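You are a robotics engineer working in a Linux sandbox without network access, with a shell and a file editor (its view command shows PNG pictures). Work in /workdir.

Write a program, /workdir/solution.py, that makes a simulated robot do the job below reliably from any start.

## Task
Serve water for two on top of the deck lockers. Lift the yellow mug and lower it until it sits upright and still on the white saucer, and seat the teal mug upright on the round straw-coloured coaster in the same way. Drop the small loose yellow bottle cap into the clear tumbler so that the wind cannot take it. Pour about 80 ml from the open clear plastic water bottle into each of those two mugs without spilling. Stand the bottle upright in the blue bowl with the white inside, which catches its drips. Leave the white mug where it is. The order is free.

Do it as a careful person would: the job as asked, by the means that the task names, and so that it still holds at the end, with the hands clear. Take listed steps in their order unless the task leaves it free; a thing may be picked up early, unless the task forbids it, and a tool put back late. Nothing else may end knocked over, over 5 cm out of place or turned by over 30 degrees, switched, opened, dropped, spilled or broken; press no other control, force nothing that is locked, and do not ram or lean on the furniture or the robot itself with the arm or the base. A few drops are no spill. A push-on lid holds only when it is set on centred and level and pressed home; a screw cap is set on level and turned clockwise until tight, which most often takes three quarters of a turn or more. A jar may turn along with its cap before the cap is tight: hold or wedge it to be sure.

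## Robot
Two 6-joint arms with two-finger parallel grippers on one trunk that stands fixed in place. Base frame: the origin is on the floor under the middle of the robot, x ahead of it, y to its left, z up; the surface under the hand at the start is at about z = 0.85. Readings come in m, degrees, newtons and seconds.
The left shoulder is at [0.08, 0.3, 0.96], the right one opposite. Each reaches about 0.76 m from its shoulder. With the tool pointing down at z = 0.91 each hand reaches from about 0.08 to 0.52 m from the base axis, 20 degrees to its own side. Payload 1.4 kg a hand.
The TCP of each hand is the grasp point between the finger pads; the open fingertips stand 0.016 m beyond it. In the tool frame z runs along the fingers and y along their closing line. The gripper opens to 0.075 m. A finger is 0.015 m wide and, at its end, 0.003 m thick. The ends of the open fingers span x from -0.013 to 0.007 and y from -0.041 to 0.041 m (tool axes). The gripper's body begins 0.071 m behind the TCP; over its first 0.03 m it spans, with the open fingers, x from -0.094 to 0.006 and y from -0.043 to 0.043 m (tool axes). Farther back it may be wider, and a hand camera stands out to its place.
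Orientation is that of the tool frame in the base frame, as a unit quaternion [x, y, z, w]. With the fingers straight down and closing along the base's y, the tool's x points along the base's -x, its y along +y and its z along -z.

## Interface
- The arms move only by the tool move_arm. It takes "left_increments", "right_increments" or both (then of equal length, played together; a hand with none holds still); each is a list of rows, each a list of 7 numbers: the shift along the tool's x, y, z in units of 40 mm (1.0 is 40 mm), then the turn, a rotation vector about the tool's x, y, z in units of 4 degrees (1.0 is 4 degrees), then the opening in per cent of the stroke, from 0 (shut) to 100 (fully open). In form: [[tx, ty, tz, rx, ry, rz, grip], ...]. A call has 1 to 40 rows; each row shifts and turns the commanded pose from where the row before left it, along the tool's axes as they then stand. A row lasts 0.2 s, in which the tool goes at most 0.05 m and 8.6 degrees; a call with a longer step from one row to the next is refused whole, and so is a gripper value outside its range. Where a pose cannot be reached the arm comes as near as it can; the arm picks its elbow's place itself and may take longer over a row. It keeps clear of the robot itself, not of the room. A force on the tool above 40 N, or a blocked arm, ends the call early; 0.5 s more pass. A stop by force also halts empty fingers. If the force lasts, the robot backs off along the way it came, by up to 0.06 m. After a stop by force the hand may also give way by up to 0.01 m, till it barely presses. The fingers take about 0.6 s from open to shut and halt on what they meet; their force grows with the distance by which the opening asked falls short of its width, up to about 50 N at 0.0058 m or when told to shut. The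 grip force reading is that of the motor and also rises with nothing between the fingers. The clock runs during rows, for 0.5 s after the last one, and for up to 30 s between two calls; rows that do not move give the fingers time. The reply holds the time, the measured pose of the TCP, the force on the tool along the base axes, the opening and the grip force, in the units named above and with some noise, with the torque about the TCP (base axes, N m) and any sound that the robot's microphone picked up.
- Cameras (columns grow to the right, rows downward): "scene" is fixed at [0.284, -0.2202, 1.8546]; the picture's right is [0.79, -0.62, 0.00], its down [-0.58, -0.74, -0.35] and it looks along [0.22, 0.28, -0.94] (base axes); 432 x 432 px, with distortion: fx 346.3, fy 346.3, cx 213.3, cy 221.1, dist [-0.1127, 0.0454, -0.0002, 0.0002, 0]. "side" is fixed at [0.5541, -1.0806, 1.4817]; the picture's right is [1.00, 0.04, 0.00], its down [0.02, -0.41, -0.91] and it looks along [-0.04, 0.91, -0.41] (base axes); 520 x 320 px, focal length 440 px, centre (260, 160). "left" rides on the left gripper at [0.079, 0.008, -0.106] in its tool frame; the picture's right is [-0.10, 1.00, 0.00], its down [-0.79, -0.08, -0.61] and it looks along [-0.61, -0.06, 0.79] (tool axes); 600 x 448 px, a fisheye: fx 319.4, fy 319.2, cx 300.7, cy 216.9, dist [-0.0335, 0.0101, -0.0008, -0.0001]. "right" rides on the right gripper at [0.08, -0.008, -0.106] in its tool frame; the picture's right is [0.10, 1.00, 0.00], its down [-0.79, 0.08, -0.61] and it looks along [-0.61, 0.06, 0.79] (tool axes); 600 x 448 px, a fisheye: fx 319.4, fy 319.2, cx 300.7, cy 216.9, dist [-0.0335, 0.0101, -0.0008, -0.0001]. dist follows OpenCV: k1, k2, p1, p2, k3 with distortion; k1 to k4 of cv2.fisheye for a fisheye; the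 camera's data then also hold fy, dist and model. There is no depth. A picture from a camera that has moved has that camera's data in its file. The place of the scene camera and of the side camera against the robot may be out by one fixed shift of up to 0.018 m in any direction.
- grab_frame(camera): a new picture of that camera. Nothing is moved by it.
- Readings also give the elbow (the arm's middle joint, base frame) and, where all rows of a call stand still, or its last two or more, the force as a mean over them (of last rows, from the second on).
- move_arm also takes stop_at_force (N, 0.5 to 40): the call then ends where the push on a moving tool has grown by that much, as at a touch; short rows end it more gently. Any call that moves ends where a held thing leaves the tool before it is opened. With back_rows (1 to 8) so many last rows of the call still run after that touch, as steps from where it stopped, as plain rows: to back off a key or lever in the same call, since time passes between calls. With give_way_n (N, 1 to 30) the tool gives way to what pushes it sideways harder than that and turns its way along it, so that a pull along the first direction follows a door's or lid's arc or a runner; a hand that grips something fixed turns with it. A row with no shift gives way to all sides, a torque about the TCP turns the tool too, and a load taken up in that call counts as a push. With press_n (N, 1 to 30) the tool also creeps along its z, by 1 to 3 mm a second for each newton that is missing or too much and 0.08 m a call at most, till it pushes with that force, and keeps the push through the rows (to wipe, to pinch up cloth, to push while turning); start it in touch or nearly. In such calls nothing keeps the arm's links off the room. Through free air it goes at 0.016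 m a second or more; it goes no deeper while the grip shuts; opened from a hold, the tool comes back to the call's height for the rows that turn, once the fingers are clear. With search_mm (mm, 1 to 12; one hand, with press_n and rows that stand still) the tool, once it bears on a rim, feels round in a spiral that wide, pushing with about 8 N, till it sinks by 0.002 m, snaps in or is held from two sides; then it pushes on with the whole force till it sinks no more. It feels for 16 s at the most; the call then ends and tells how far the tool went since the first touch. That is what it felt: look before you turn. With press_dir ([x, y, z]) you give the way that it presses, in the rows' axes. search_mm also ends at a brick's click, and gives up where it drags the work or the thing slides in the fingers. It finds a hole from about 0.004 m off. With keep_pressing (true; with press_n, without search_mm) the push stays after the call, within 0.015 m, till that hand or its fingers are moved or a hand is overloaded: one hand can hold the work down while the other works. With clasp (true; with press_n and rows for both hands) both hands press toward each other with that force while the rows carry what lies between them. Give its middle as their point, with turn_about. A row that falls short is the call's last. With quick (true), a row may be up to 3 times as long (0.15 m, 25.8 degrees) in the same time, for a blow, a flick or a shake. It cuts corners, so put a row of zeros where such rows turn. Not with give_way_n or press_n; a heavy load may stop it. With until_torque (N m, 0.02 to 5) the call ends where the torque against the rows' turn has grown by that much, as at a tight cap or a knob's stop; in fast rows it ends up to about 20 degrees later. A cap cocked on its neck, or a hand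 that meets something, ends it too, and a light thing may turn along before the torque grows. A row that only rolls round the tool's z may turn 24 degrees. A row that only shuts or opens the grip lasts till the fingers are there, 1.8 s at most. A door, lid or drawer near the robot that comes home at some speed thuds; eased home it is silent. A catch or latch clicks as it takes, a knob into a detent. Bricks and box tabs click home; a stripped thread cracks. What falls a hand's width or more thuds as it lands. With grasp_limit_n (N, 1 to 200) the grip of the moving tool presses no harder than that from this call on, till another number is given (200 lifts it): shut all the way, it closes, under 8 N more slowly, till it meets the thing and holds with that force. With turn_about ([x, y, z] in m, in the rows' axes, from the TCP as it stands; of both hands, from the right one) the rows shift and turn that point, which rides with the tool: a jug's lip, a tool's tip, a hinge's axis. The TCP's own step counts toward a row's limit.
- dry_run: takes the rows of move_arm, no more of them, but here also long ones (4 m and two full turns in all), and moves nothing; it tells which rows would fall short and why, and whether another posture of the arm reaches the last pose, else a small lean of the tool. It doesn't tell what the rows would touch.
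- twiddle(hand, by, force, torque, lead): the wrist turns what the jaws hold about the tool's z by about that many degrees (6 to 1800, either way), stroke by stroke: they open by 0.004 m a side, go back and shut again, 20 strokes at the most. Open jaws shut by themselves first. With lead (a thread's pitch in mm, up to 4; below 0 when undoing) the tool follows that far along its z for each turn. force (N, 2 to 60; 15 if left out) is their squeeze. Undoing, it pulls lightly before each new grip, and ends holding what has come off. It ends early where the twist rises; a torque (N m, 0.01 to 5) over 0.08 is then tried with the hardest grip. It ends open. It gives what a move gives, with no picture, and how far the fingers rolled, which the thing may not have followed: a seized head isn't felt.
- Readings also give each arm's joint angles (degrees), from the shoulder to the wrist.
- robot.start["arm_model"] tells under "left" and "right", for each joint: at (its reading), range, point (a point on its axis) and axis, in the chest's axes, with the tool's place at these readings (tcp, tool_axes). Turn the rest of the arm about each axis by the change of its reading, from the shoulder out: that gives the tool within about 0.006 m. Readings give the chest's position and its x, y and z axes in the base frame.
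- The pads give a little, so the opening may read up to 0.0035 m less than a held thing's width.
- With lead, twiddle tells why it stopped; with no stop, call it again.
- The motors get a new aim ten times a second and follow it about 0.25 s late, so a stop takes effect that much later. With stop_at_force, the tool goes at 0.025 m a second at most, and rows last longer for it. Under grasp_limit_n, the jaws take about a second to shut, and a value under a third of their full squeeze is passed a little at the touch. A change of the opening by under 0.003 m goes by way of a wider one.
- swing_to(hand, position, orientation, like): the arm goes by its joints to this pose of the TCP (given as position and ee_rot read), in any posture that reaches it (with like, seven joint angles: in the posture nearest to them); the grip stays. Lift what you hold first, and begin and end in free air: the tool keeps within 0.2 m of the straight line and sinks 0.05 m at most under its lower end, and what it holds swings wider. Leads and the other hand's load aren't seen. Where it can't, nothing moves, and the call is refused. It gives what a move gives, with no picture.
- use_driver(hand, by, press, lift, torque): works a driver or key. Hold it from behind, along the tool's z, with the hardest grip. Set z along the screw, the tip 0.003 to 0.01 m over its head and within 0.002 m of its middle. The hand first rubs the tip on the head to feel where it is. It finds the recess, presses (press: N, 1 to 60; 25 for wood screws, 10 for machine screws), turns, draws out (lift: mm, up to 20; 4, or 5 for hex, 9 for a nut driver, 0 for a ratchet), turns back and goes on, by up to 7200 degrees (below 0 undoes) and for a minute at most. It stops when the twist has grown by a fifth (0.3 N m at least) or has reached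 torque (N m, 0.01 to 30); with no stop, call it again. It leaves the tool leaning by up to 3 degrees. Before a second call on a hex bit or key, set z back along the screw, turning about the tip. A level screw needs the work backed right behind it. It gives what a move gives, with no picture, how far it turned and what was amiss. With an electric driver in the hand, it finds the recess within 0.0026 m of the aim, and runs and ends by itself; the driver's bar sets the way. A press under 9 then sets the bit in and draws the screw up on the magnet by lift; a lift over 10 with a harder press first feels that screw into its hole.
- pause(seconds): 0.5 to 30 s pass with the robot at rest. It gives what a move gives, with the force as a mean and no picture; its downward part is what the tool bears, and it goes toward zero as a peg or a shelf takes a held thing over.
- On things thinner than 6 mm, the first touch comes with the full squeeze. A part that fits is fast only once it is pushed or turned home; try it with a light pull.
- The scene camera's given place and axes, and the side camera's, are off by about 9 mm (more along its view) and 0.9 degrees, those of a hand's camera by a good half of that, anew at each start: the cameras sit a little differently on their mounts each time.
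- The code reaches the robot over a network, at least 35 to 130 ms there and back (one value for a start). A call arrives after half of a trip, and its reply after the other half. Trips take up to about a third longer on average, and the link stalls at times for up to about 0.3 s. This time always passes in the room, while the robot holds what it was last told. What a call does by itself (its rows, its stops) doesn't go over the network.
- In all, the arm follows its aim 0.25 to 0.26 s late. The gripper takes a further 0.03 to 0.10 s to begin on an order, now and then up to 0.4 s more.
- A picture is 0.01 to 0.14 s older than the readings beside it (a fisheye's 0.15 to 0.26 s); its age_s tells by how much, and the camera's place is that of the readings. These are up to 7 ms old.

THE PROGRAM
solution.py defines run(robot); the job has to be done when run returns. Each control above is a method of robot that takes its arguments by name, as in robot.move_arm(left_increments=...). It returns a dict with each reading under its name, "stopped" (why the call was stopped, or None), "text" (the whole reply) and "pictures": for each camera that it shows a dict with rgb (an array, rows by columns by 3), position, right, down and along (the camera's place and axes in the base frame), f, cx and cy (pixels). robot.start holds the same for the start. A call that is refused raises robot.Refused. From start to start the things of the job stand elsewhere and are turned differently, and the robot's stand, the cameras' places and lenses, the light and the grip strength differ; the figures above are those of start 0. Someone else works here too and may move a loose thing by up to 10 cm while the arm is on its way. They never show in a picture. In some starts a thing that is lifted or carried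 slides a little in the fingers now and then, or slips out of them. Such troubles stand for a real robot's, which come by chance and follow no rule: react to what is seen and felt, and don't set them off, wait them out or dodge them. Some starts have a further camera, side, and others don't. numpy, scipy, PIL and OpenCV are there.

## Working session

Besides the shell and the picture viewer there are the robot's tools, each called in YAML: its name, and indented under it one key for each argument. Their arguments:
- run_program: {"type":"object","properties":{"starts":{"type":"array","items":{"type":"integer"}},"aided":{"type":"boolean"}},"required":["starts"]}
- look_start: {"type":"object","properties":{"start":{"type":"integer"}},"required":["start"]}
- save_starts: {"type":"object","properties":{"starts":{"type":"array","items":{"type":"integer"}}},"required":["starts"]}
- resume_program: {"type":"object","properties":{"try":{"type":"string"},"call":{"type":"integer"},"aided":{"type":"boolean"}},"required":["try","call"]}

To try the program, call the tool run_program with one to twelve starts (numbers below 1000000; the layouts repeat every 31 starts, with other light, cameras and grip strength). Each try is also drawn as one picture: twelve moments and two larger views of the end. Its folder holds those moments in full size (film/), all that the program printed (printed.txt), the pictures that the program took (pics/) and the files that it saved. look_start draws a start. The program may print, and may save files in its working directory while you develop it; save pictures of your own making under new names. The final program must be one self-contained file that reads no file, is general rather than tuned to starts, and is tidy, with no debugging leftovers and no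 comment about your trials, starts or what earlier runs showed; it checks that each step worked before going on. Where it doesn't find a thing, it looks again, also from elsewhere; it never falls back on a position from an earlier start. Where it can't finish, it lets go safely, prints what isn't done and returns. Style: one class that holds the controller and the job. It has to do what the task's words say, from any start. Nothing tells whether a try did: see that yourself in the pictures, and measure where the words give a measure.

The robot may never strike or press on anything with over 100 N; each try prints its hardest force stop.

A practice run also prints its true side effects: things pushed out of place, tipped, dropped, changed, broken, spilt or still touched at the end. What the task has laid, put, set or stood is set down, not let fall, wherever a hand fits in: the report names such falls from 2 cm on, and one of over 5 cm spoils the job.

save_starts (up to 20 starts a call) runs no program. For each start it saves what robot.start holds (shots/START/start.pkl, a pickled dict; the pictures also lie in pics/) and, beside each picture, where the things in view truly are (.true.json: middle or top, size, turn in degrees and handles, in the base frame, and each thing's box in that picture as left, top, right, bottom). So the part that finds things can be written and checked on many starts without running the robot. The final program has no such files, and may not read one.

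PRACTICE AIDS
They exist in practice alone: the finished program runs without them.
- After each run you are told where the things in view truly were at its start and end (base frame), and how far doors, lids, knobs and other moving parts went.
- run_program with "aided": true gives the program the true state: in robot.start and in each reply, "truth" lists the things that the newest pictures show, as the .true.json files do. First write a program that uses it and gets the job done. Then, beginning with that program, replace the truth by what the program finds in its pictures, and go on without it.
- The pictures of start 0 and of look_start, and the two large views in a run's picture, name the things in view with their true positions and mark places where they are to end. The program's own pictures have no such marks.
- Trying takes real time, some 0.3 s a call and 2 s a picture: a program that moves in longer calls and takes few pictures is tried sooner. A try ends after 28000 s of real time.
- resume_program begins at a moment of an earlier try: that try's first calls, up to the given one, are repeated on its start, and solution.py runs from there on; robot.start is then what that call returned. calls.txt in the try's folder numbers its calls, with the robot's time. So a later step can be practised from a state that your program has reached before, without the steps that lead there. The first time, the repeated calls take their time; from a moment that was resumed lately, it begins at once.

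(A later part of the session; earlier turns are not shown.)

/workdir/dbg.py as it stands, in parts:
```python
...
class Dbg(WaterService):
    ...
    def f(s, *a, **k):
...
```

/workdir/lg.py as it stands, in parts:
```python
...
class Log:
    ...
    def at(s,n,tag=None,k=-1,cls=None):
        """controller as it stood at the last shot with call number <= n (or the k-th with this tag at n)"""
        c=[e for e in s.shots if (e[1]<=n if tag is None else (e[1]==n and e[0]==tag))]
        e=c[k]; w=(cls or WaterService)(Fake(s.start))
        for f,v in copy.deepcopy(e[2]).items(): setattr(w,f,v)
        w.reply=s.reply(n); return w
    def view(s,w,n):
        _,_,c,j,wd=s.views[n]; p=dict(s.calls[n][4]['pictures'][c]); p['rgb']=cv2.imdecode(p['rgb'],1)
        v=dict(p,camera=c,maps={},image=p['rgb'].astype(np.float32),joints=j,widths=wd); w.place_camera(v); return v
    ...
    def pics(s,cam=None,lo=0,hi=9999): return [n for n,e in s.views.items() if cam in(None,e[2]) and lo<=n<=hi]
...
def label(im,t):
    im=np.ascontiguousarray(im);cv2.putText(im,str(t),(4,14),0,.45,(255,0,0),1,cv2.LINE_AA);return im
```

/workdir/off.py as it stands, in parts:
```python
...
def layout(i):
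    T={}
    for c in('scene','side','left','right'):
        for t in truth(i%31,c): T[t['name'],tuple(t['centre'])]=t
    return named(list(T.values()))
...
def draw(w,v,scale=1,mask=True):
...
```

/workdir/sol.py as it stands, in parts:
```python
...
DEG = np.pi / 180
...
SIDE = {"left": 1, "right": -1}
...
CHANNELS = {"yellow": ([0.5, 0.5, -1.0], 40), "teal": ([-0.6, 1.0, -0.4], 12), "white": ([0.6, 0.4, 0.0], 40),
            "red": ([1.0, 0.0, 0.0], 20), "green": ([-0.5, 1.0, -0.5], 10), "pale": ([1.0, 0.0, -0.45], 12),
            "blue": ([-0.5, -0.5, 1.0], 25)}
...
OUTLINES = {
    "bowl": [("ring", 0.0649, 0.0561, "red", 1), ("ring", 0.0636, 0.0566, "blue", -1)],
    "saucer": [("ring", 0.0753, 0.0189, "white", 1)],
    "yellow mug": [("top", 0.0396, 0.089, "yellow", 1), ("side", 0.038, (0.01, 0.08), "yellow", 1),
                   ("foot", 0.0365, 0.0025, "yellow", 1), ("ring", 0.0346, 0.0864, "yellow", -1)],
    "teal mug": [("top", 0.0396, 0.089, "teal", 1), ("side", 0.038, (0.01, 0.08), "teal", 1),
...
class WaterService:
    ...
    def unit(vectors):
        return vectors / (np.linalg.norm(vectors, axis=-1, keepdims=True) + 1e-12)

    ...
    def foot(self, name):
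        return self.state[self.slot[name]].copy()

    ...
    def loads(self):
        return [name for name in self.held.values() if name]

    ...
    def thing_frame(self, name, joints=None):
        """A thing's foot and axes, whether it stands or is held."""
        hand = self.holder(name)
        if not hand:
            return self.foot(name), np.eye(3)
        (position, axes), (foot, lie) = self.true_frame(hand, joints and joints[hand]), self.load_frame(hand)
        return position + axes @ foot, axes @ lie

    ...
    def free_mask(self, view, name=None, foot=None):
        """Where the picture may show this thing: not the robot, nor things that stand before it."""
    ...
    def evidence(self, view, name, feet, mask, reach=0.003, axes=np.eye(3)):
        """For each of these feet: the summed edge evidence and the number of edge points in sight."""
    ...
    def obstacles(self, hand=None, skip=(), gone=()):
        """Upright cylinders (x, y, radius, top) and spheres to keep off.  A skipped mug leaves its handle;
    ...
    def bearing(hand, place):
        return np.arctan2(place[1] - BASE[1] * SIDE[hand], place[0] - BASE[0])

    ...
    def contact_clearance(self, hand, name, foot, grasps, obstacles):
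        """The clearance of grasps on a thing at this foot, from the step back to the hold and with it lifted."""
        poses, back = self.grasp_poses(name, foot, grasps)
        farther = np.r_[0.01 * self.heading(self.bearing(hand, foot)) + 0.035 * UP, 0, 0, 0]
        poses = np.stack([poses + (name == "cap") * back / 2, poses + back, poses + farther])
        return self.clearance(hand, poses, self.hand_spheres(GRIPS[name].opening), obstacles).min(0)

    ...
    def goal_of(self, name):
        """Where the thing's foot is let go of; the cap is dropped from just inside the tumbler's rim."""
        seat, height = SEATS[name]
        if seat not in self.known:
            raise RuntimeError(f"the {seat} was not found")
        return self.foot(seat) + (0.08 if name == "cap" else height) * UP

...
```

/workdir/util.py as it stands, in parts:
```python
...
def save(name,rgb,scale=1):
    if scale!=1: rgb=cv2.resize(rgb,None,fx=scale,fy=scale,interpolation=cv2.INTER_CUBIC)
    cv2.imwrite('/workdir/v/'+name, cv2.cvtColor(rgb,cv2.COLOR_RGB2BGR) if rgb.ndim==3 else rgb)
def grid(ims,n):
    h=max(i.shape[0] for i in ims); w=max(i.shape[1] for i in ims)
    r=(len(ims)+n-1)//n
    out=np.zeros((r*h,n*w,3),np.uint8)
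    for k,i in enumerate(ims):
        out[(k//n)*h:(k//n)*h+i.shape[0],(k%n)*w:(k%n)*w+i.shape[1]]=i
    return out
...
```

View /workdir/v/a.png

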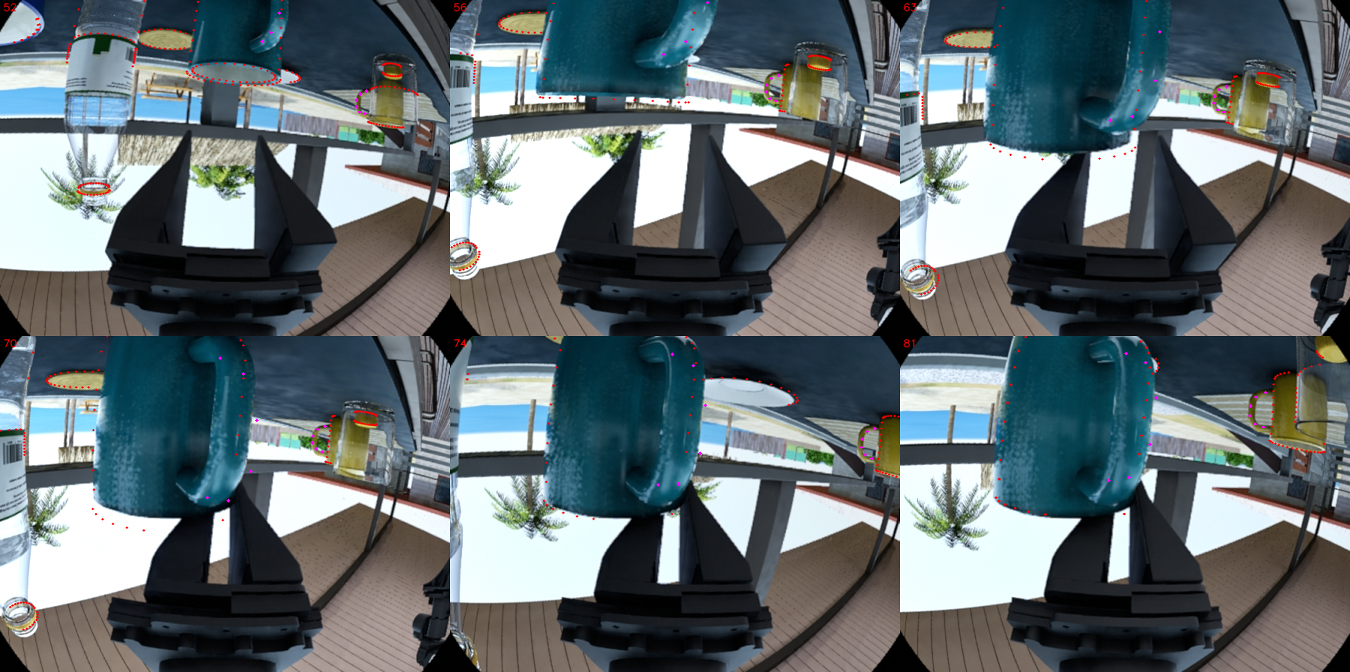

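```bash
cd /workdir && cat dry.py; cat > t.py <<'EOF'
from lg import *
import time
L=Log('008_start1');w=L.at(44,'plan_grasp')
for n in w.known: print(n,w.foot(n)*1000,np.degrees(w.handle.get(n,0)))
print(np.degrees(w.state[w.slot['right']][:12]),w.state[w.slot['right']][12:]*1000)
name='teal mug';goal=w.goal_of(name);foot=w.foot(name)
here=w.obstacles(skip=[name]);there=w.obstacles(gone=[name])
for hand in SIDE:
  for pitch in (10,15,20,25,30,40):
    az=np.radians(np.arange(-70,71,3.))
    o=[]
    for side in(-1,1):
        g=np.c_[w.bearing(hand,foot)+az,0*az+pitch*DEG,0*az+side]
        a=w.contact_clearance(hand,name,foot,g,here)
        g2=np.c_[w.bearing(hand,goal)+az,0*az+pitch*DEG,0*az+side]
        b=w.contact_clearance(hand,name,goal,g2,there)
        o.append('side %d here %.0f at %.0f there %.0f at %.0f'%(side,a.max()*1000,np.degrees(az[a.argmax()]),b.max()*1000,np.degrees(az[b.argmax()])))
    print(hand,pitch,*o)
from off import layout
R=[]
for i in range(31):
    o,y=layout(i);f=lambda n,s:np.hypot(o[n][0]-.06,o[n][1]-.3*s)
    print(i,'coaster R%.2f L%.2f'%(f('coaster',-1),f('coaster',1)),'teal R%.2f L%.2f'%(f('teal mug',-1),f('teal mug',1)),'saucer L%.2f R%.2f'%(f('saucer',1),f('saucer',-1)),'yel L%.2f'%f('yellow mug',1),'bottle %.2f bowl %.2f'%(f('bottle',-1),f('bowl',-1)),'cap %.2f tum %.2f'%(f('cap',1),f('tumbler',1)))
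EOF
OMP_NUM_THREADS=1 python t.py
```

```text
"""kinematic dry test of the planner on all layouts"""
import sys,time,traceback
from off import *
class Kin:
    class Refused(Exception): pass
    def __init__(s,start): s.start=start;s.r=dict(start);s.t=0;s.rows=0
    def move_arm(s,**k):
        for h in SIDE:
            if h+'_increments' in k:
                p=np.array(s.r[h+'_position']);R=Rotation.from_quat(s.r[h+'_ee_rot'])
                for row in k[h+'_increments']:
                    assert np.linalg.norm(row[:3])*.04<.05 and np.linalg.norm(row[3:6])*4<8.6
                    p=p+R.apply(np.array(row[:3])*.04);R=R*Rotation.from_rotvec(np.radians(row[3:6])*4);s.t+=.2
                s.t+=.6;wd=row[6]*.00075
                if wd==0: wd={200:.006,15:.029,45:.06}[s.lim[h] if 'grasp_limit_n' not in k else k['grasp_limit_n']]
                if 'grasp_limit_n' in k:s.lim[h]=k['grasp_limit_n']
                s.r=dict(s.r,**{h+'_position':p,h+'_ee_rot':R.as_quat(),h+'_width':wd,'t':s.t,'stopped':None,'text':''})
        return s.r
    lim={}
class Dry(WaterService):
    def sag(s,h,j): return 0*j+1e-9
    def snap(s,c): return {'camera':c}
    def calibrate_mount(s,v): return True
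    def look(s,*c): return [{}]*len(c)
    def agreement(s,v,n): return 1
    def survey(s):
        if not s.known:
            for n in s.W: s.put(n,s.W[n])
            s.handle=dict(s.Y)
        for h in SIDE:
            if not s.held[h]: s.travel(h,s.polar(h,*LOOKOUTS[0][h]))
    def trickle(s,n,p): s.tilt(n,p,np.radians([70,80,90]))
    def measure(s,v,n): return 80
    def pick(s,n,g):
        if s.holder(n): return s.holder(n)
        h=super().pick(n,g);p=s.true_pose(h);s.log.append(f'{n[:3]}:{h[0]} p{np.degrees(p[4]):.0f}');return h
    def place(s,h,g):
        n=s.held[h];super().place(h,g)
        if not s.seated(n): s.log.append('@%.2f,%.2f'%tuple(s.foot(n)[:2]))
    def route(s,h,g):
        P=super().route(h,g);G=s.clearance(h,P,s.own_spheres(h),s.obstacles(h));s.gap=min(s.gap,G[20:60].min())
        if s.held[h] not in(None,'cap'): s.high=max(s.high,(P[:,:3]+s.axes(P)@s.load_frame(h)[0])[:,2].max()-TOP)
        return P
    def plan_pour(s,n,f,l,m):
        r=super().plan_pour(n,f,l,m)
        if m<.01 and r: s.log.append('pour(%.0f,%.0f,%.0fmm)'%(np.degrees(r[0][0]-s.bearing('right',f)),np.degrees(r[0][1]-r[0][0])-90,r[0][2]*1000))
        return r
if __name__=='__main__':
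  for i in map(int,sys.argv[1:]):
    w=Dry(Kin(load(i)));w.W,w.Y=layout(i);w.log=[];w.gap=1;w.high=0;t0=time.time()
    try: w.serve()
    except Exception: traceback.print_exc()
    print(i,' '.join(w.log),'gap %.0f high %.0f'%(w.gap*1000,w.high*1000),'sim %.0f cpu %.0f'%(w.robot.t,time.time()-t0),flush=True)
bowl [ 490.8 -296.2  850. ] 0.0
saucer [707.5  85.6 850. ] 0.0
yellow mug [628.5 255.9 850. ] 345.0
teal mug [518.7   3.  850.1] 295.0
coaster [743.4 -94.4 850. ] 0.0
bottle [ 474.5 -158.2  850. ] 0.0
white mug [ 734.6 -427.7  850. ] 0.0
tumbler [512.4 144.  850. ] 0.0
cap [514.5 142.8 858. ] 0.0
[-0.9 -1.  -0.8 -1.9  1.8  4.4 -0.  -0.  -0.  -0.1  0.1  0.1] [-2.  -7.4 -7. ]
left 10 side -1 here 12 at -37 there -121 at -13 side 1 here 12 at 23 there -121 at 14
left 15 side -1 here 21 at -34 there -161 at -13 side 1 here 21 at 32 there -161 at 14
left 20 side -1 here 30 at -28 there -209 at -13 side 1 here 30 at 47 there -209 at 14
left 25 side -1 here 30 at -28 there -264 at -13 side 1 here 37 at 65 there -264 at 14
left 30 side -1 here 31 at -28 there -320 at -13 side 1 here 38 at 65 there -320 at 14
left 40 side -1 here 35 at -28 there -450 at -16 side 1 here 42 at 68 there -450 at 14
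right 10 side -1 here 12 at -70 there 1 at 14 side 1 here 12 at -43 there -2 at 38
right 15 side -1 here 21 at -70 there -11 at 5 side 1 here 21 at -34 there -11 at 32
right 20 side -1 here 26 at -70 there -40 at -1 side 1 here 30 at -22 there -39 at 26
right 25 side -1 here 25 at -70 there -70 at -13 side 1 here 39 at 11 there -70 at 14
right 30 side -1 here 26 at -70 there -120 at -13 side 1 here 43 at 14 there -120 at 14
right 40 side -1 here 29 at -67 there -241 at -16 side 1 here 47 at 14 there -241 at 17
0 coaster R0.63 L0.66 teal R0.51 L0.41 saucer L0.64 R0.82 yel L0.50 bottle 0.47 bowl 0.62 cap 0.39 tum 0.39
1 coaster R0.71 L0.78 teal R0.55 L0.54 saucer L0.67 R0.75 yel L0.56 bottle 0.44 bowl 0.43 cap 0.42 tum 0.47
2 coaster R0.65 L0.69 teal R0.43 L0.50 saucer L0.54 R0.64 yel L0.48 bottle 0.50 bowl 0.44 cap 0.35 tum 0.43
3 coaster R0.62 L0.71 teal R0.53 L0.48 saucer L0.61 R0.71 yel L0.53 bottle 0.47 bowl 0.51 cap 0.40 tum 0.43
4 coaster R0.72 L0.71 teal R0.52 L0.54 saucer L0.66 R0.80 yel L0.54 bottle 0.51 bowl 0.50 cap 0.41 tum 0.45
5 coaster R0.65 L0.77 teal R0.50 L0.53 saucer L0.67 R0.77 yel L0.61 bottle 0.44 bowl 0.45 cap 0.41 tum 0.50
6 coaster R0.72 L0.74 teal R0.60 L0.51 saucer L0.64 R0.84 yel L0.57 bottle 0.62 bowl 0.51 cap 0.45 tum 0.43
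7 coaster R0.72 L0.73 teal R0.52 L0.50 saucer L0.57 R0.72 yel L0.59 bottle 0.51 bowl 0.48 cap 0.41 tum 0.45
8 coaster R0.72 L0.68 teal R0.52 L0.43 saucer L0.54 R0.75 yel L0.50 bottle 0.54 bowl 0.46 cap 0.38 tum 0.37
9 coaster R0.73 L0.75 teal R0.58 L0.53 saucer L0.62 R0.80 yel L0.59 bottle 0.51 bowl 0.53 cap 0.44 tum 0.44
10 coaster R0.66 L0.75 teal R0.51 L0.57 saucer L0.67 R0.76 yel L0.68 bottle 0.47 bowl 0.60 cap 0.48 tum 0.43
11 coaster R0.68 L0.71 teal R0.53 L0.50 saucer L0.58 R0.72 yel L0.59 bottle 0.52 bowl 0.46 cap 0.41 tum 0.44
12 coaster R0.67 L0.71 teal R0.56 L0.48 saucer L0.72 R0.85 yel L0.60 bottle 0.47 bowl 0.49 cap 0.42 tum 0.41
13 coaster R0.63 L0.74 teal R0.48 L0.52 saucer L0.64 R0.70 yel L0.51 bottle 0.43 bowl 0.45 cap 0.36 tum 0.42
14 coaster R0.69 L0.72 teal R0.53 L0.50 saucer L0.66 R0.82 yel L0.67 bottle 0.53 bowl 0.48 cap 0.41 tum 0.50
15 coaster R0.70 L0.68 teal R0.57 L0.41 saucer L0.53 R0.77 yel L0.52 bottle 0.52 bowl 0.42 cap 0.41 tum 0.38
16 coaster R0.62 L0.69 teal R0.54 L0.54 saucer L0.55 R0.71 yel L0.62 bottle 0.50 bowl 0.45 cap 0.40 tum 0.42
17 coaster R0.70 L0.73 teal R0.54 L0.56 saucer L0.69 R0.83 yel L0.49 bottle 0.54 bowl 0.46 cap 0.41 tum 0.42
18 coaster R0.64 L0.69 teal R0.46 L0.56 saucer L0.61 R0.72 yel L0.58 bottle 0.62 bowl 0.50 cap 0.39 tum 0.44
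19 coaster R0.68 L0.73 teal R0.51 L0.58 saucer L0.65 R0.74 yel L0.57 bottle 0.52 bowl 0.48 cap 0.42 tum 0.48
20 coaster R0.66 L0.73 teal R0.43 L0.61 saucer L0.64 R0.73 yel L0.68 bottle 0.52 bowl 0.67 cap 0.43 tum 0.43
21 coaster R0.69 L0.74 teal R0.66 L0.59 saucer L0.62 R0.79 yel L0.70 bottle 0.55 bowl 0.53 cap 0.46 tum 0.47
22 coaster R0.64 L0.67 teal R0.50 L0.56 saucer L0.62 R0.74 yel L0.60 bottle 0.67 bowl 0.51 cap 0.47 tum 0.44
23 coaster R0.68 L0.71 teal R0.46 L0.51 saucer L0.57 R0.68 yel L0.58 bottle 0.50 bowl 0.45 cap 0.37 tum 0.41
24 coaster R0.62 L0.67 teal R0.52 L0.44 saucer L0.58 R0.77 yel L0.51 bottle 0.44 bowl 0.42 cap 0.40 tum 0.38
25 coaster R0.69 L0.72 teal R0.52 L0.53 saucer L0.64 R0.75 yel L0.62 bottle 0.60 bowl 0.45 cap 0.42 tum 0.42
26 coaster R0.71 L0.81 teal R0.48 L0.60 saucer L0.72 R0.73 yel L0.58 bottle 0.62 bowl 0.44 cap 0.44 tum 0.46
27 coaster R0.63 L0.63 teal R0.47 L0.60 saucer L0.59 R0.74 yel L0.54 bottle 0.60 bowl 0.48 cap 0.41 tum 0.46
28 coaster R0.65 L0.65 teal R0.48 L0.47 saucer L0.64 R0.76 yel L0.65 bottle 0.61 bowl 0.49 cap 0.42 tum 0.40
29 coaster R0.66 L0.67 teal R0.53 L0.46 saucer L0.57 R0.74 yel L0.51 bottle 0.49 bowl 0.47 cap 0.39 tum 0.39
30 coaster R0.66 L0.71 teal R0.48 L0.52 saucer L0.60 R0.69 yel L0.63 bottle 0.60 bowl 0.44 cap 0.42 tum 0.40
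```

```bash
cd /workdir && cat > t.py <<'EOF'
from lg import *
ims=[]
for run,lo,hi in (('008_start0',146,180),('008_start2',129,162)):
    L=Log(run)
    for n in L.pics('right',lo,hi)[:6]:
        e=[e for e in L.shots if e[0]=='after' and e[1]>=n][0]
        w=L.at(e[1],'after',0);v=L.view(w,n);f,A=w.thing_frame('bottle',v['joints']);m=w.free_mask(v,'bottle',f)
        s=[]
        O=OUTLINES['bottle']
        for o in O:
            OUTLINES['bottle']=[o];t,c=w.evidence(v,'bottle',f,m,.003,A);s.append('%.0f/%d'%(t,c))
        OUTLINES['bottle']=O
        ims.append(label(draw(w,v,1,False)[:,75:525],f'{n} '+' '.join(s)))
save('a.png',grid(ims,4),.8)
EOF
OMP_NUM_THREADS=1 python t.py
```

```text
(no output)
```

View /workdir/v/a.png

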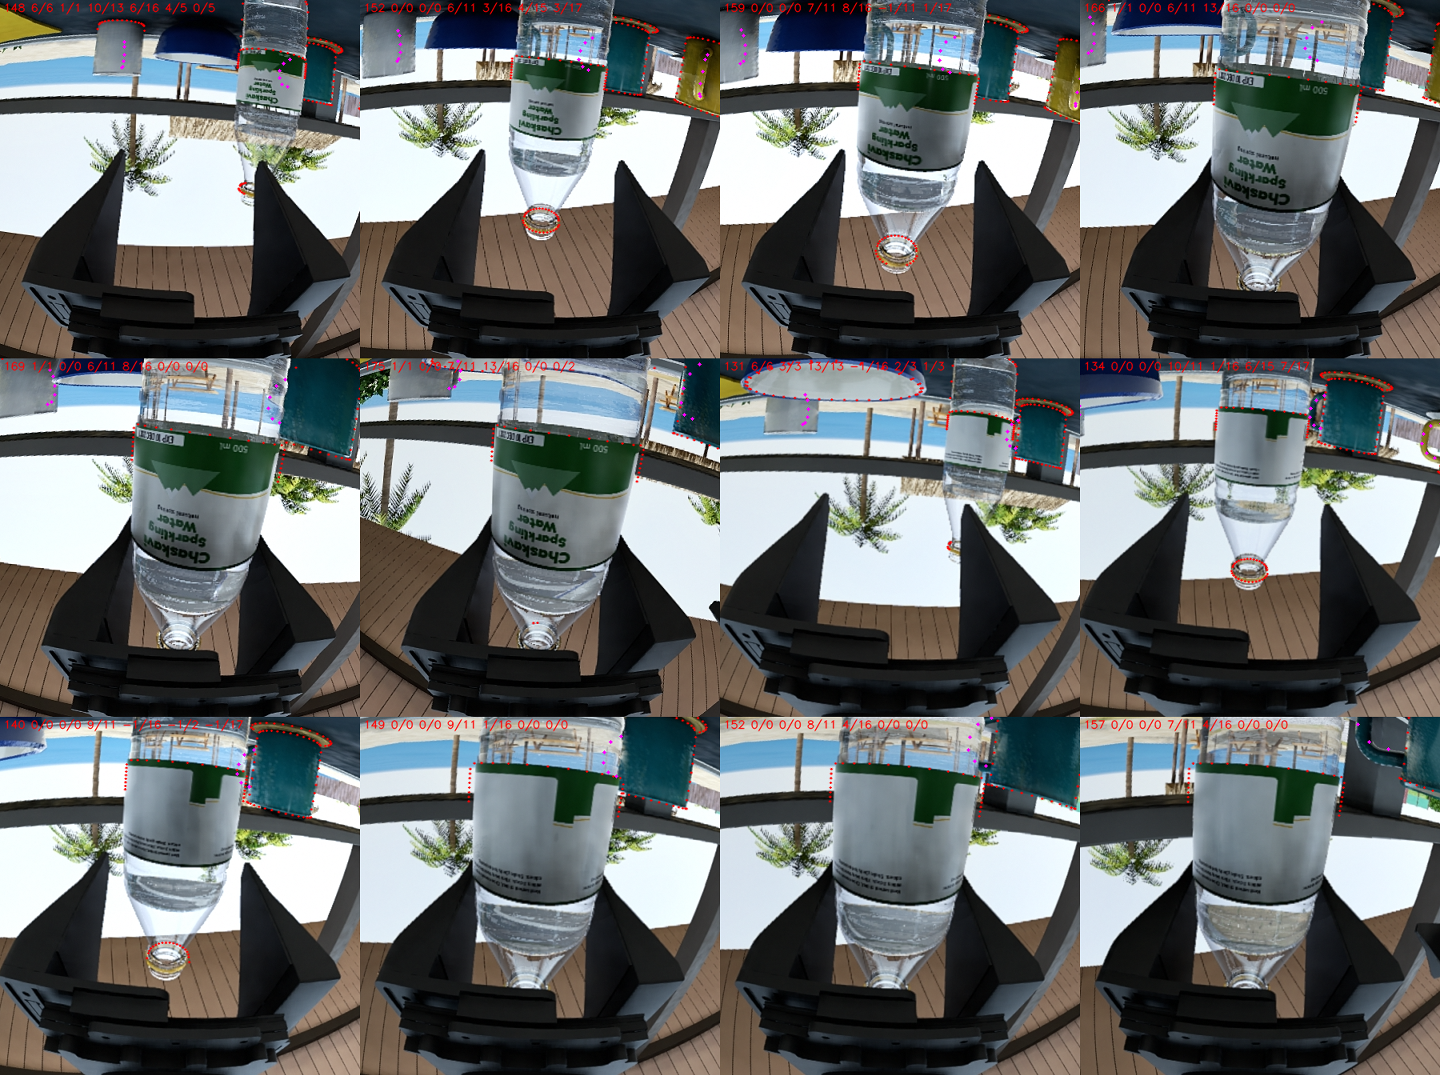

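```bash
cd /workdir && cat > feat.py <<'EOF'
from lg import *
import collections
CHANNELS['shade']=([-.4,-.3,-.3],25)
OUTLINES['bottle'].append(("side",0.0325,(0.09,0.12),"shade",1))
OUTLINES['bottle'].append(("side",0.0325,(0.065,0.12),"white",1))
OUTLINES['bottle'].append(("face",0.0328,0.127,"green",-1))
S=collections.defaultdict(lambda:np.zeros(2))
for run in sys.argv[1:]:
    L=Log(run);last=0
    for e in [e for e in L.shots if e[0]=='after']:
        w=L.at(e[1],'after',0)
        for n in L.pics(None,max(last+1,e[1]-3),e[1]):
            v=L.view(w,n)
            for name in ('bottle','teal mug','yellow mug','tumbler','bowl'):
                if name not in w.known+w.loads(): continue
                f,A=w.thing_frame(name,v['joints']);m=w.free_mask(v,name,f)
                el=np.degrees(np.arcsin(w.unit(v['eye']-f-.09*A[:,2])@A[:,2]))
                kind=v['camera'] if v['camera'] not in SIDE else 'hand<-5' if el<-5 else 'hand<20' if el<20 else 'hand hi'
                O=OUTLINES[name]
                for k,o in enumerate(O):
                    OUTLINES[name]=[o];S[name,kind,k]+=w.evidence(v,name,f,m,.003,A)
                OUTLINES[name]=O
        last=e[1]
for name in ('bottle','teal mug','yellow mug','tumbler','bowl'):
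    print(name,[(o[0],o[3]) for o in OUTLINES[name]])
    for kind in('scene','side','hand hi','hand<20','hand<-5'):
        print('  %-8s'%kind,' '.join('%4.0f(%4d)'%(100*S[name,kind,k][0]/max(S[name,kind,k][1],1),S[name,kind,k][1]) for k in range(len(OUTLINES[name]))))
EOF
OMP_NUM_THREADS=1 python feat.py 008_start0 008_start1 008_start2 008_start17
```

```text
bottle [('side', 'pale'), ('foot', 'pale'), ('face', 'green'), ('side', 'green'), ('top', 'yellow'), ('foot', 'yellow'), ('side', 'shade'), ('side', 'white'), ('face', 'green')]
  scene     100(1039)   99( 851)   30( 715)  -14(1039)   30(1229)   37( 980) -100(1034)  100(1035)   27( 724)
  side       87( 753)  100( 694)   83( 624)   20( 755)   42( 759)   69( 658)  -83( 739)   84( 745)   -3( 598)
  hand hi    87(  11)   98(  26)   68(  15)   12(  16)   60(  75)   67(  16)    0(   0)   67(   6)    0(   0)
  hand<20    65( 214)   98( 289)   86( 320)   39( 385)   66( 340)   61( 373)  -17( 445)   20( 168)    5( 361)
  hand<-5    48(  19)    0(   0)   64( 160)   35( 240)   19(  72)   21( 104)    9( 140)    2(  17)    4( 117)
teal mug [('top', 'teal'), ('side', 'teal'), ('foot', 'teal'), ('ring', 'teal')]
  scene      53( 961)   16( 889)   68( 817)   76(1732)
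  side       60( 657)   73( 771)   67( 709)   58(1337)
  hand hi    76( 401)   73( 371)   58( 359)   82( 758)
  hand<20    46( 759)   76( 642)   54( 426)   61( 597)
  hand<-5    69( 189)   66( 296)   51(  92)    0(   0)
yellow mug [('top', 'yellow'), ('side', 'yellow'), ('foot', 'yellow'), ('ring', 'yellow')]
  scene      69( 914)   64(1020)   76( 983)   61(1848)
  side       64( 640)   88( 684)   84( 697)   51(1207)
  hand hi    87( 507)   91( 450)   85( 411)   85( 888)
  hand<20    67( 785)   86( 834)   79( 660)   70( 517)
  hand<-5    80(  71)   86(  88)   58( 100)    0(   0)
tumbler [('top', 'pale'), ('side', 'pale'), ('foot', 'pale')]
  scene      96(1013)   77( 976)   94( 898)
  side       62( 760)   71( 743)   56( 588)
  hand hi    66( 245)   97( 251)   91( 199)
  hand<20    20(  48)   61( 127)   65( 271)
  hand<-5     0(   0)    0(   0)    0(   0)
bowl [('ring', 'red'), ('ring', 'blue')]
  scene     100(2215)   85(2215)
  side       99(1405)   83(1406)
  hand hi    95( 313)   74( 312)
  hand<20    91( 377)   32( 449)
  hand<-5     0(   0)    0(   0)
```

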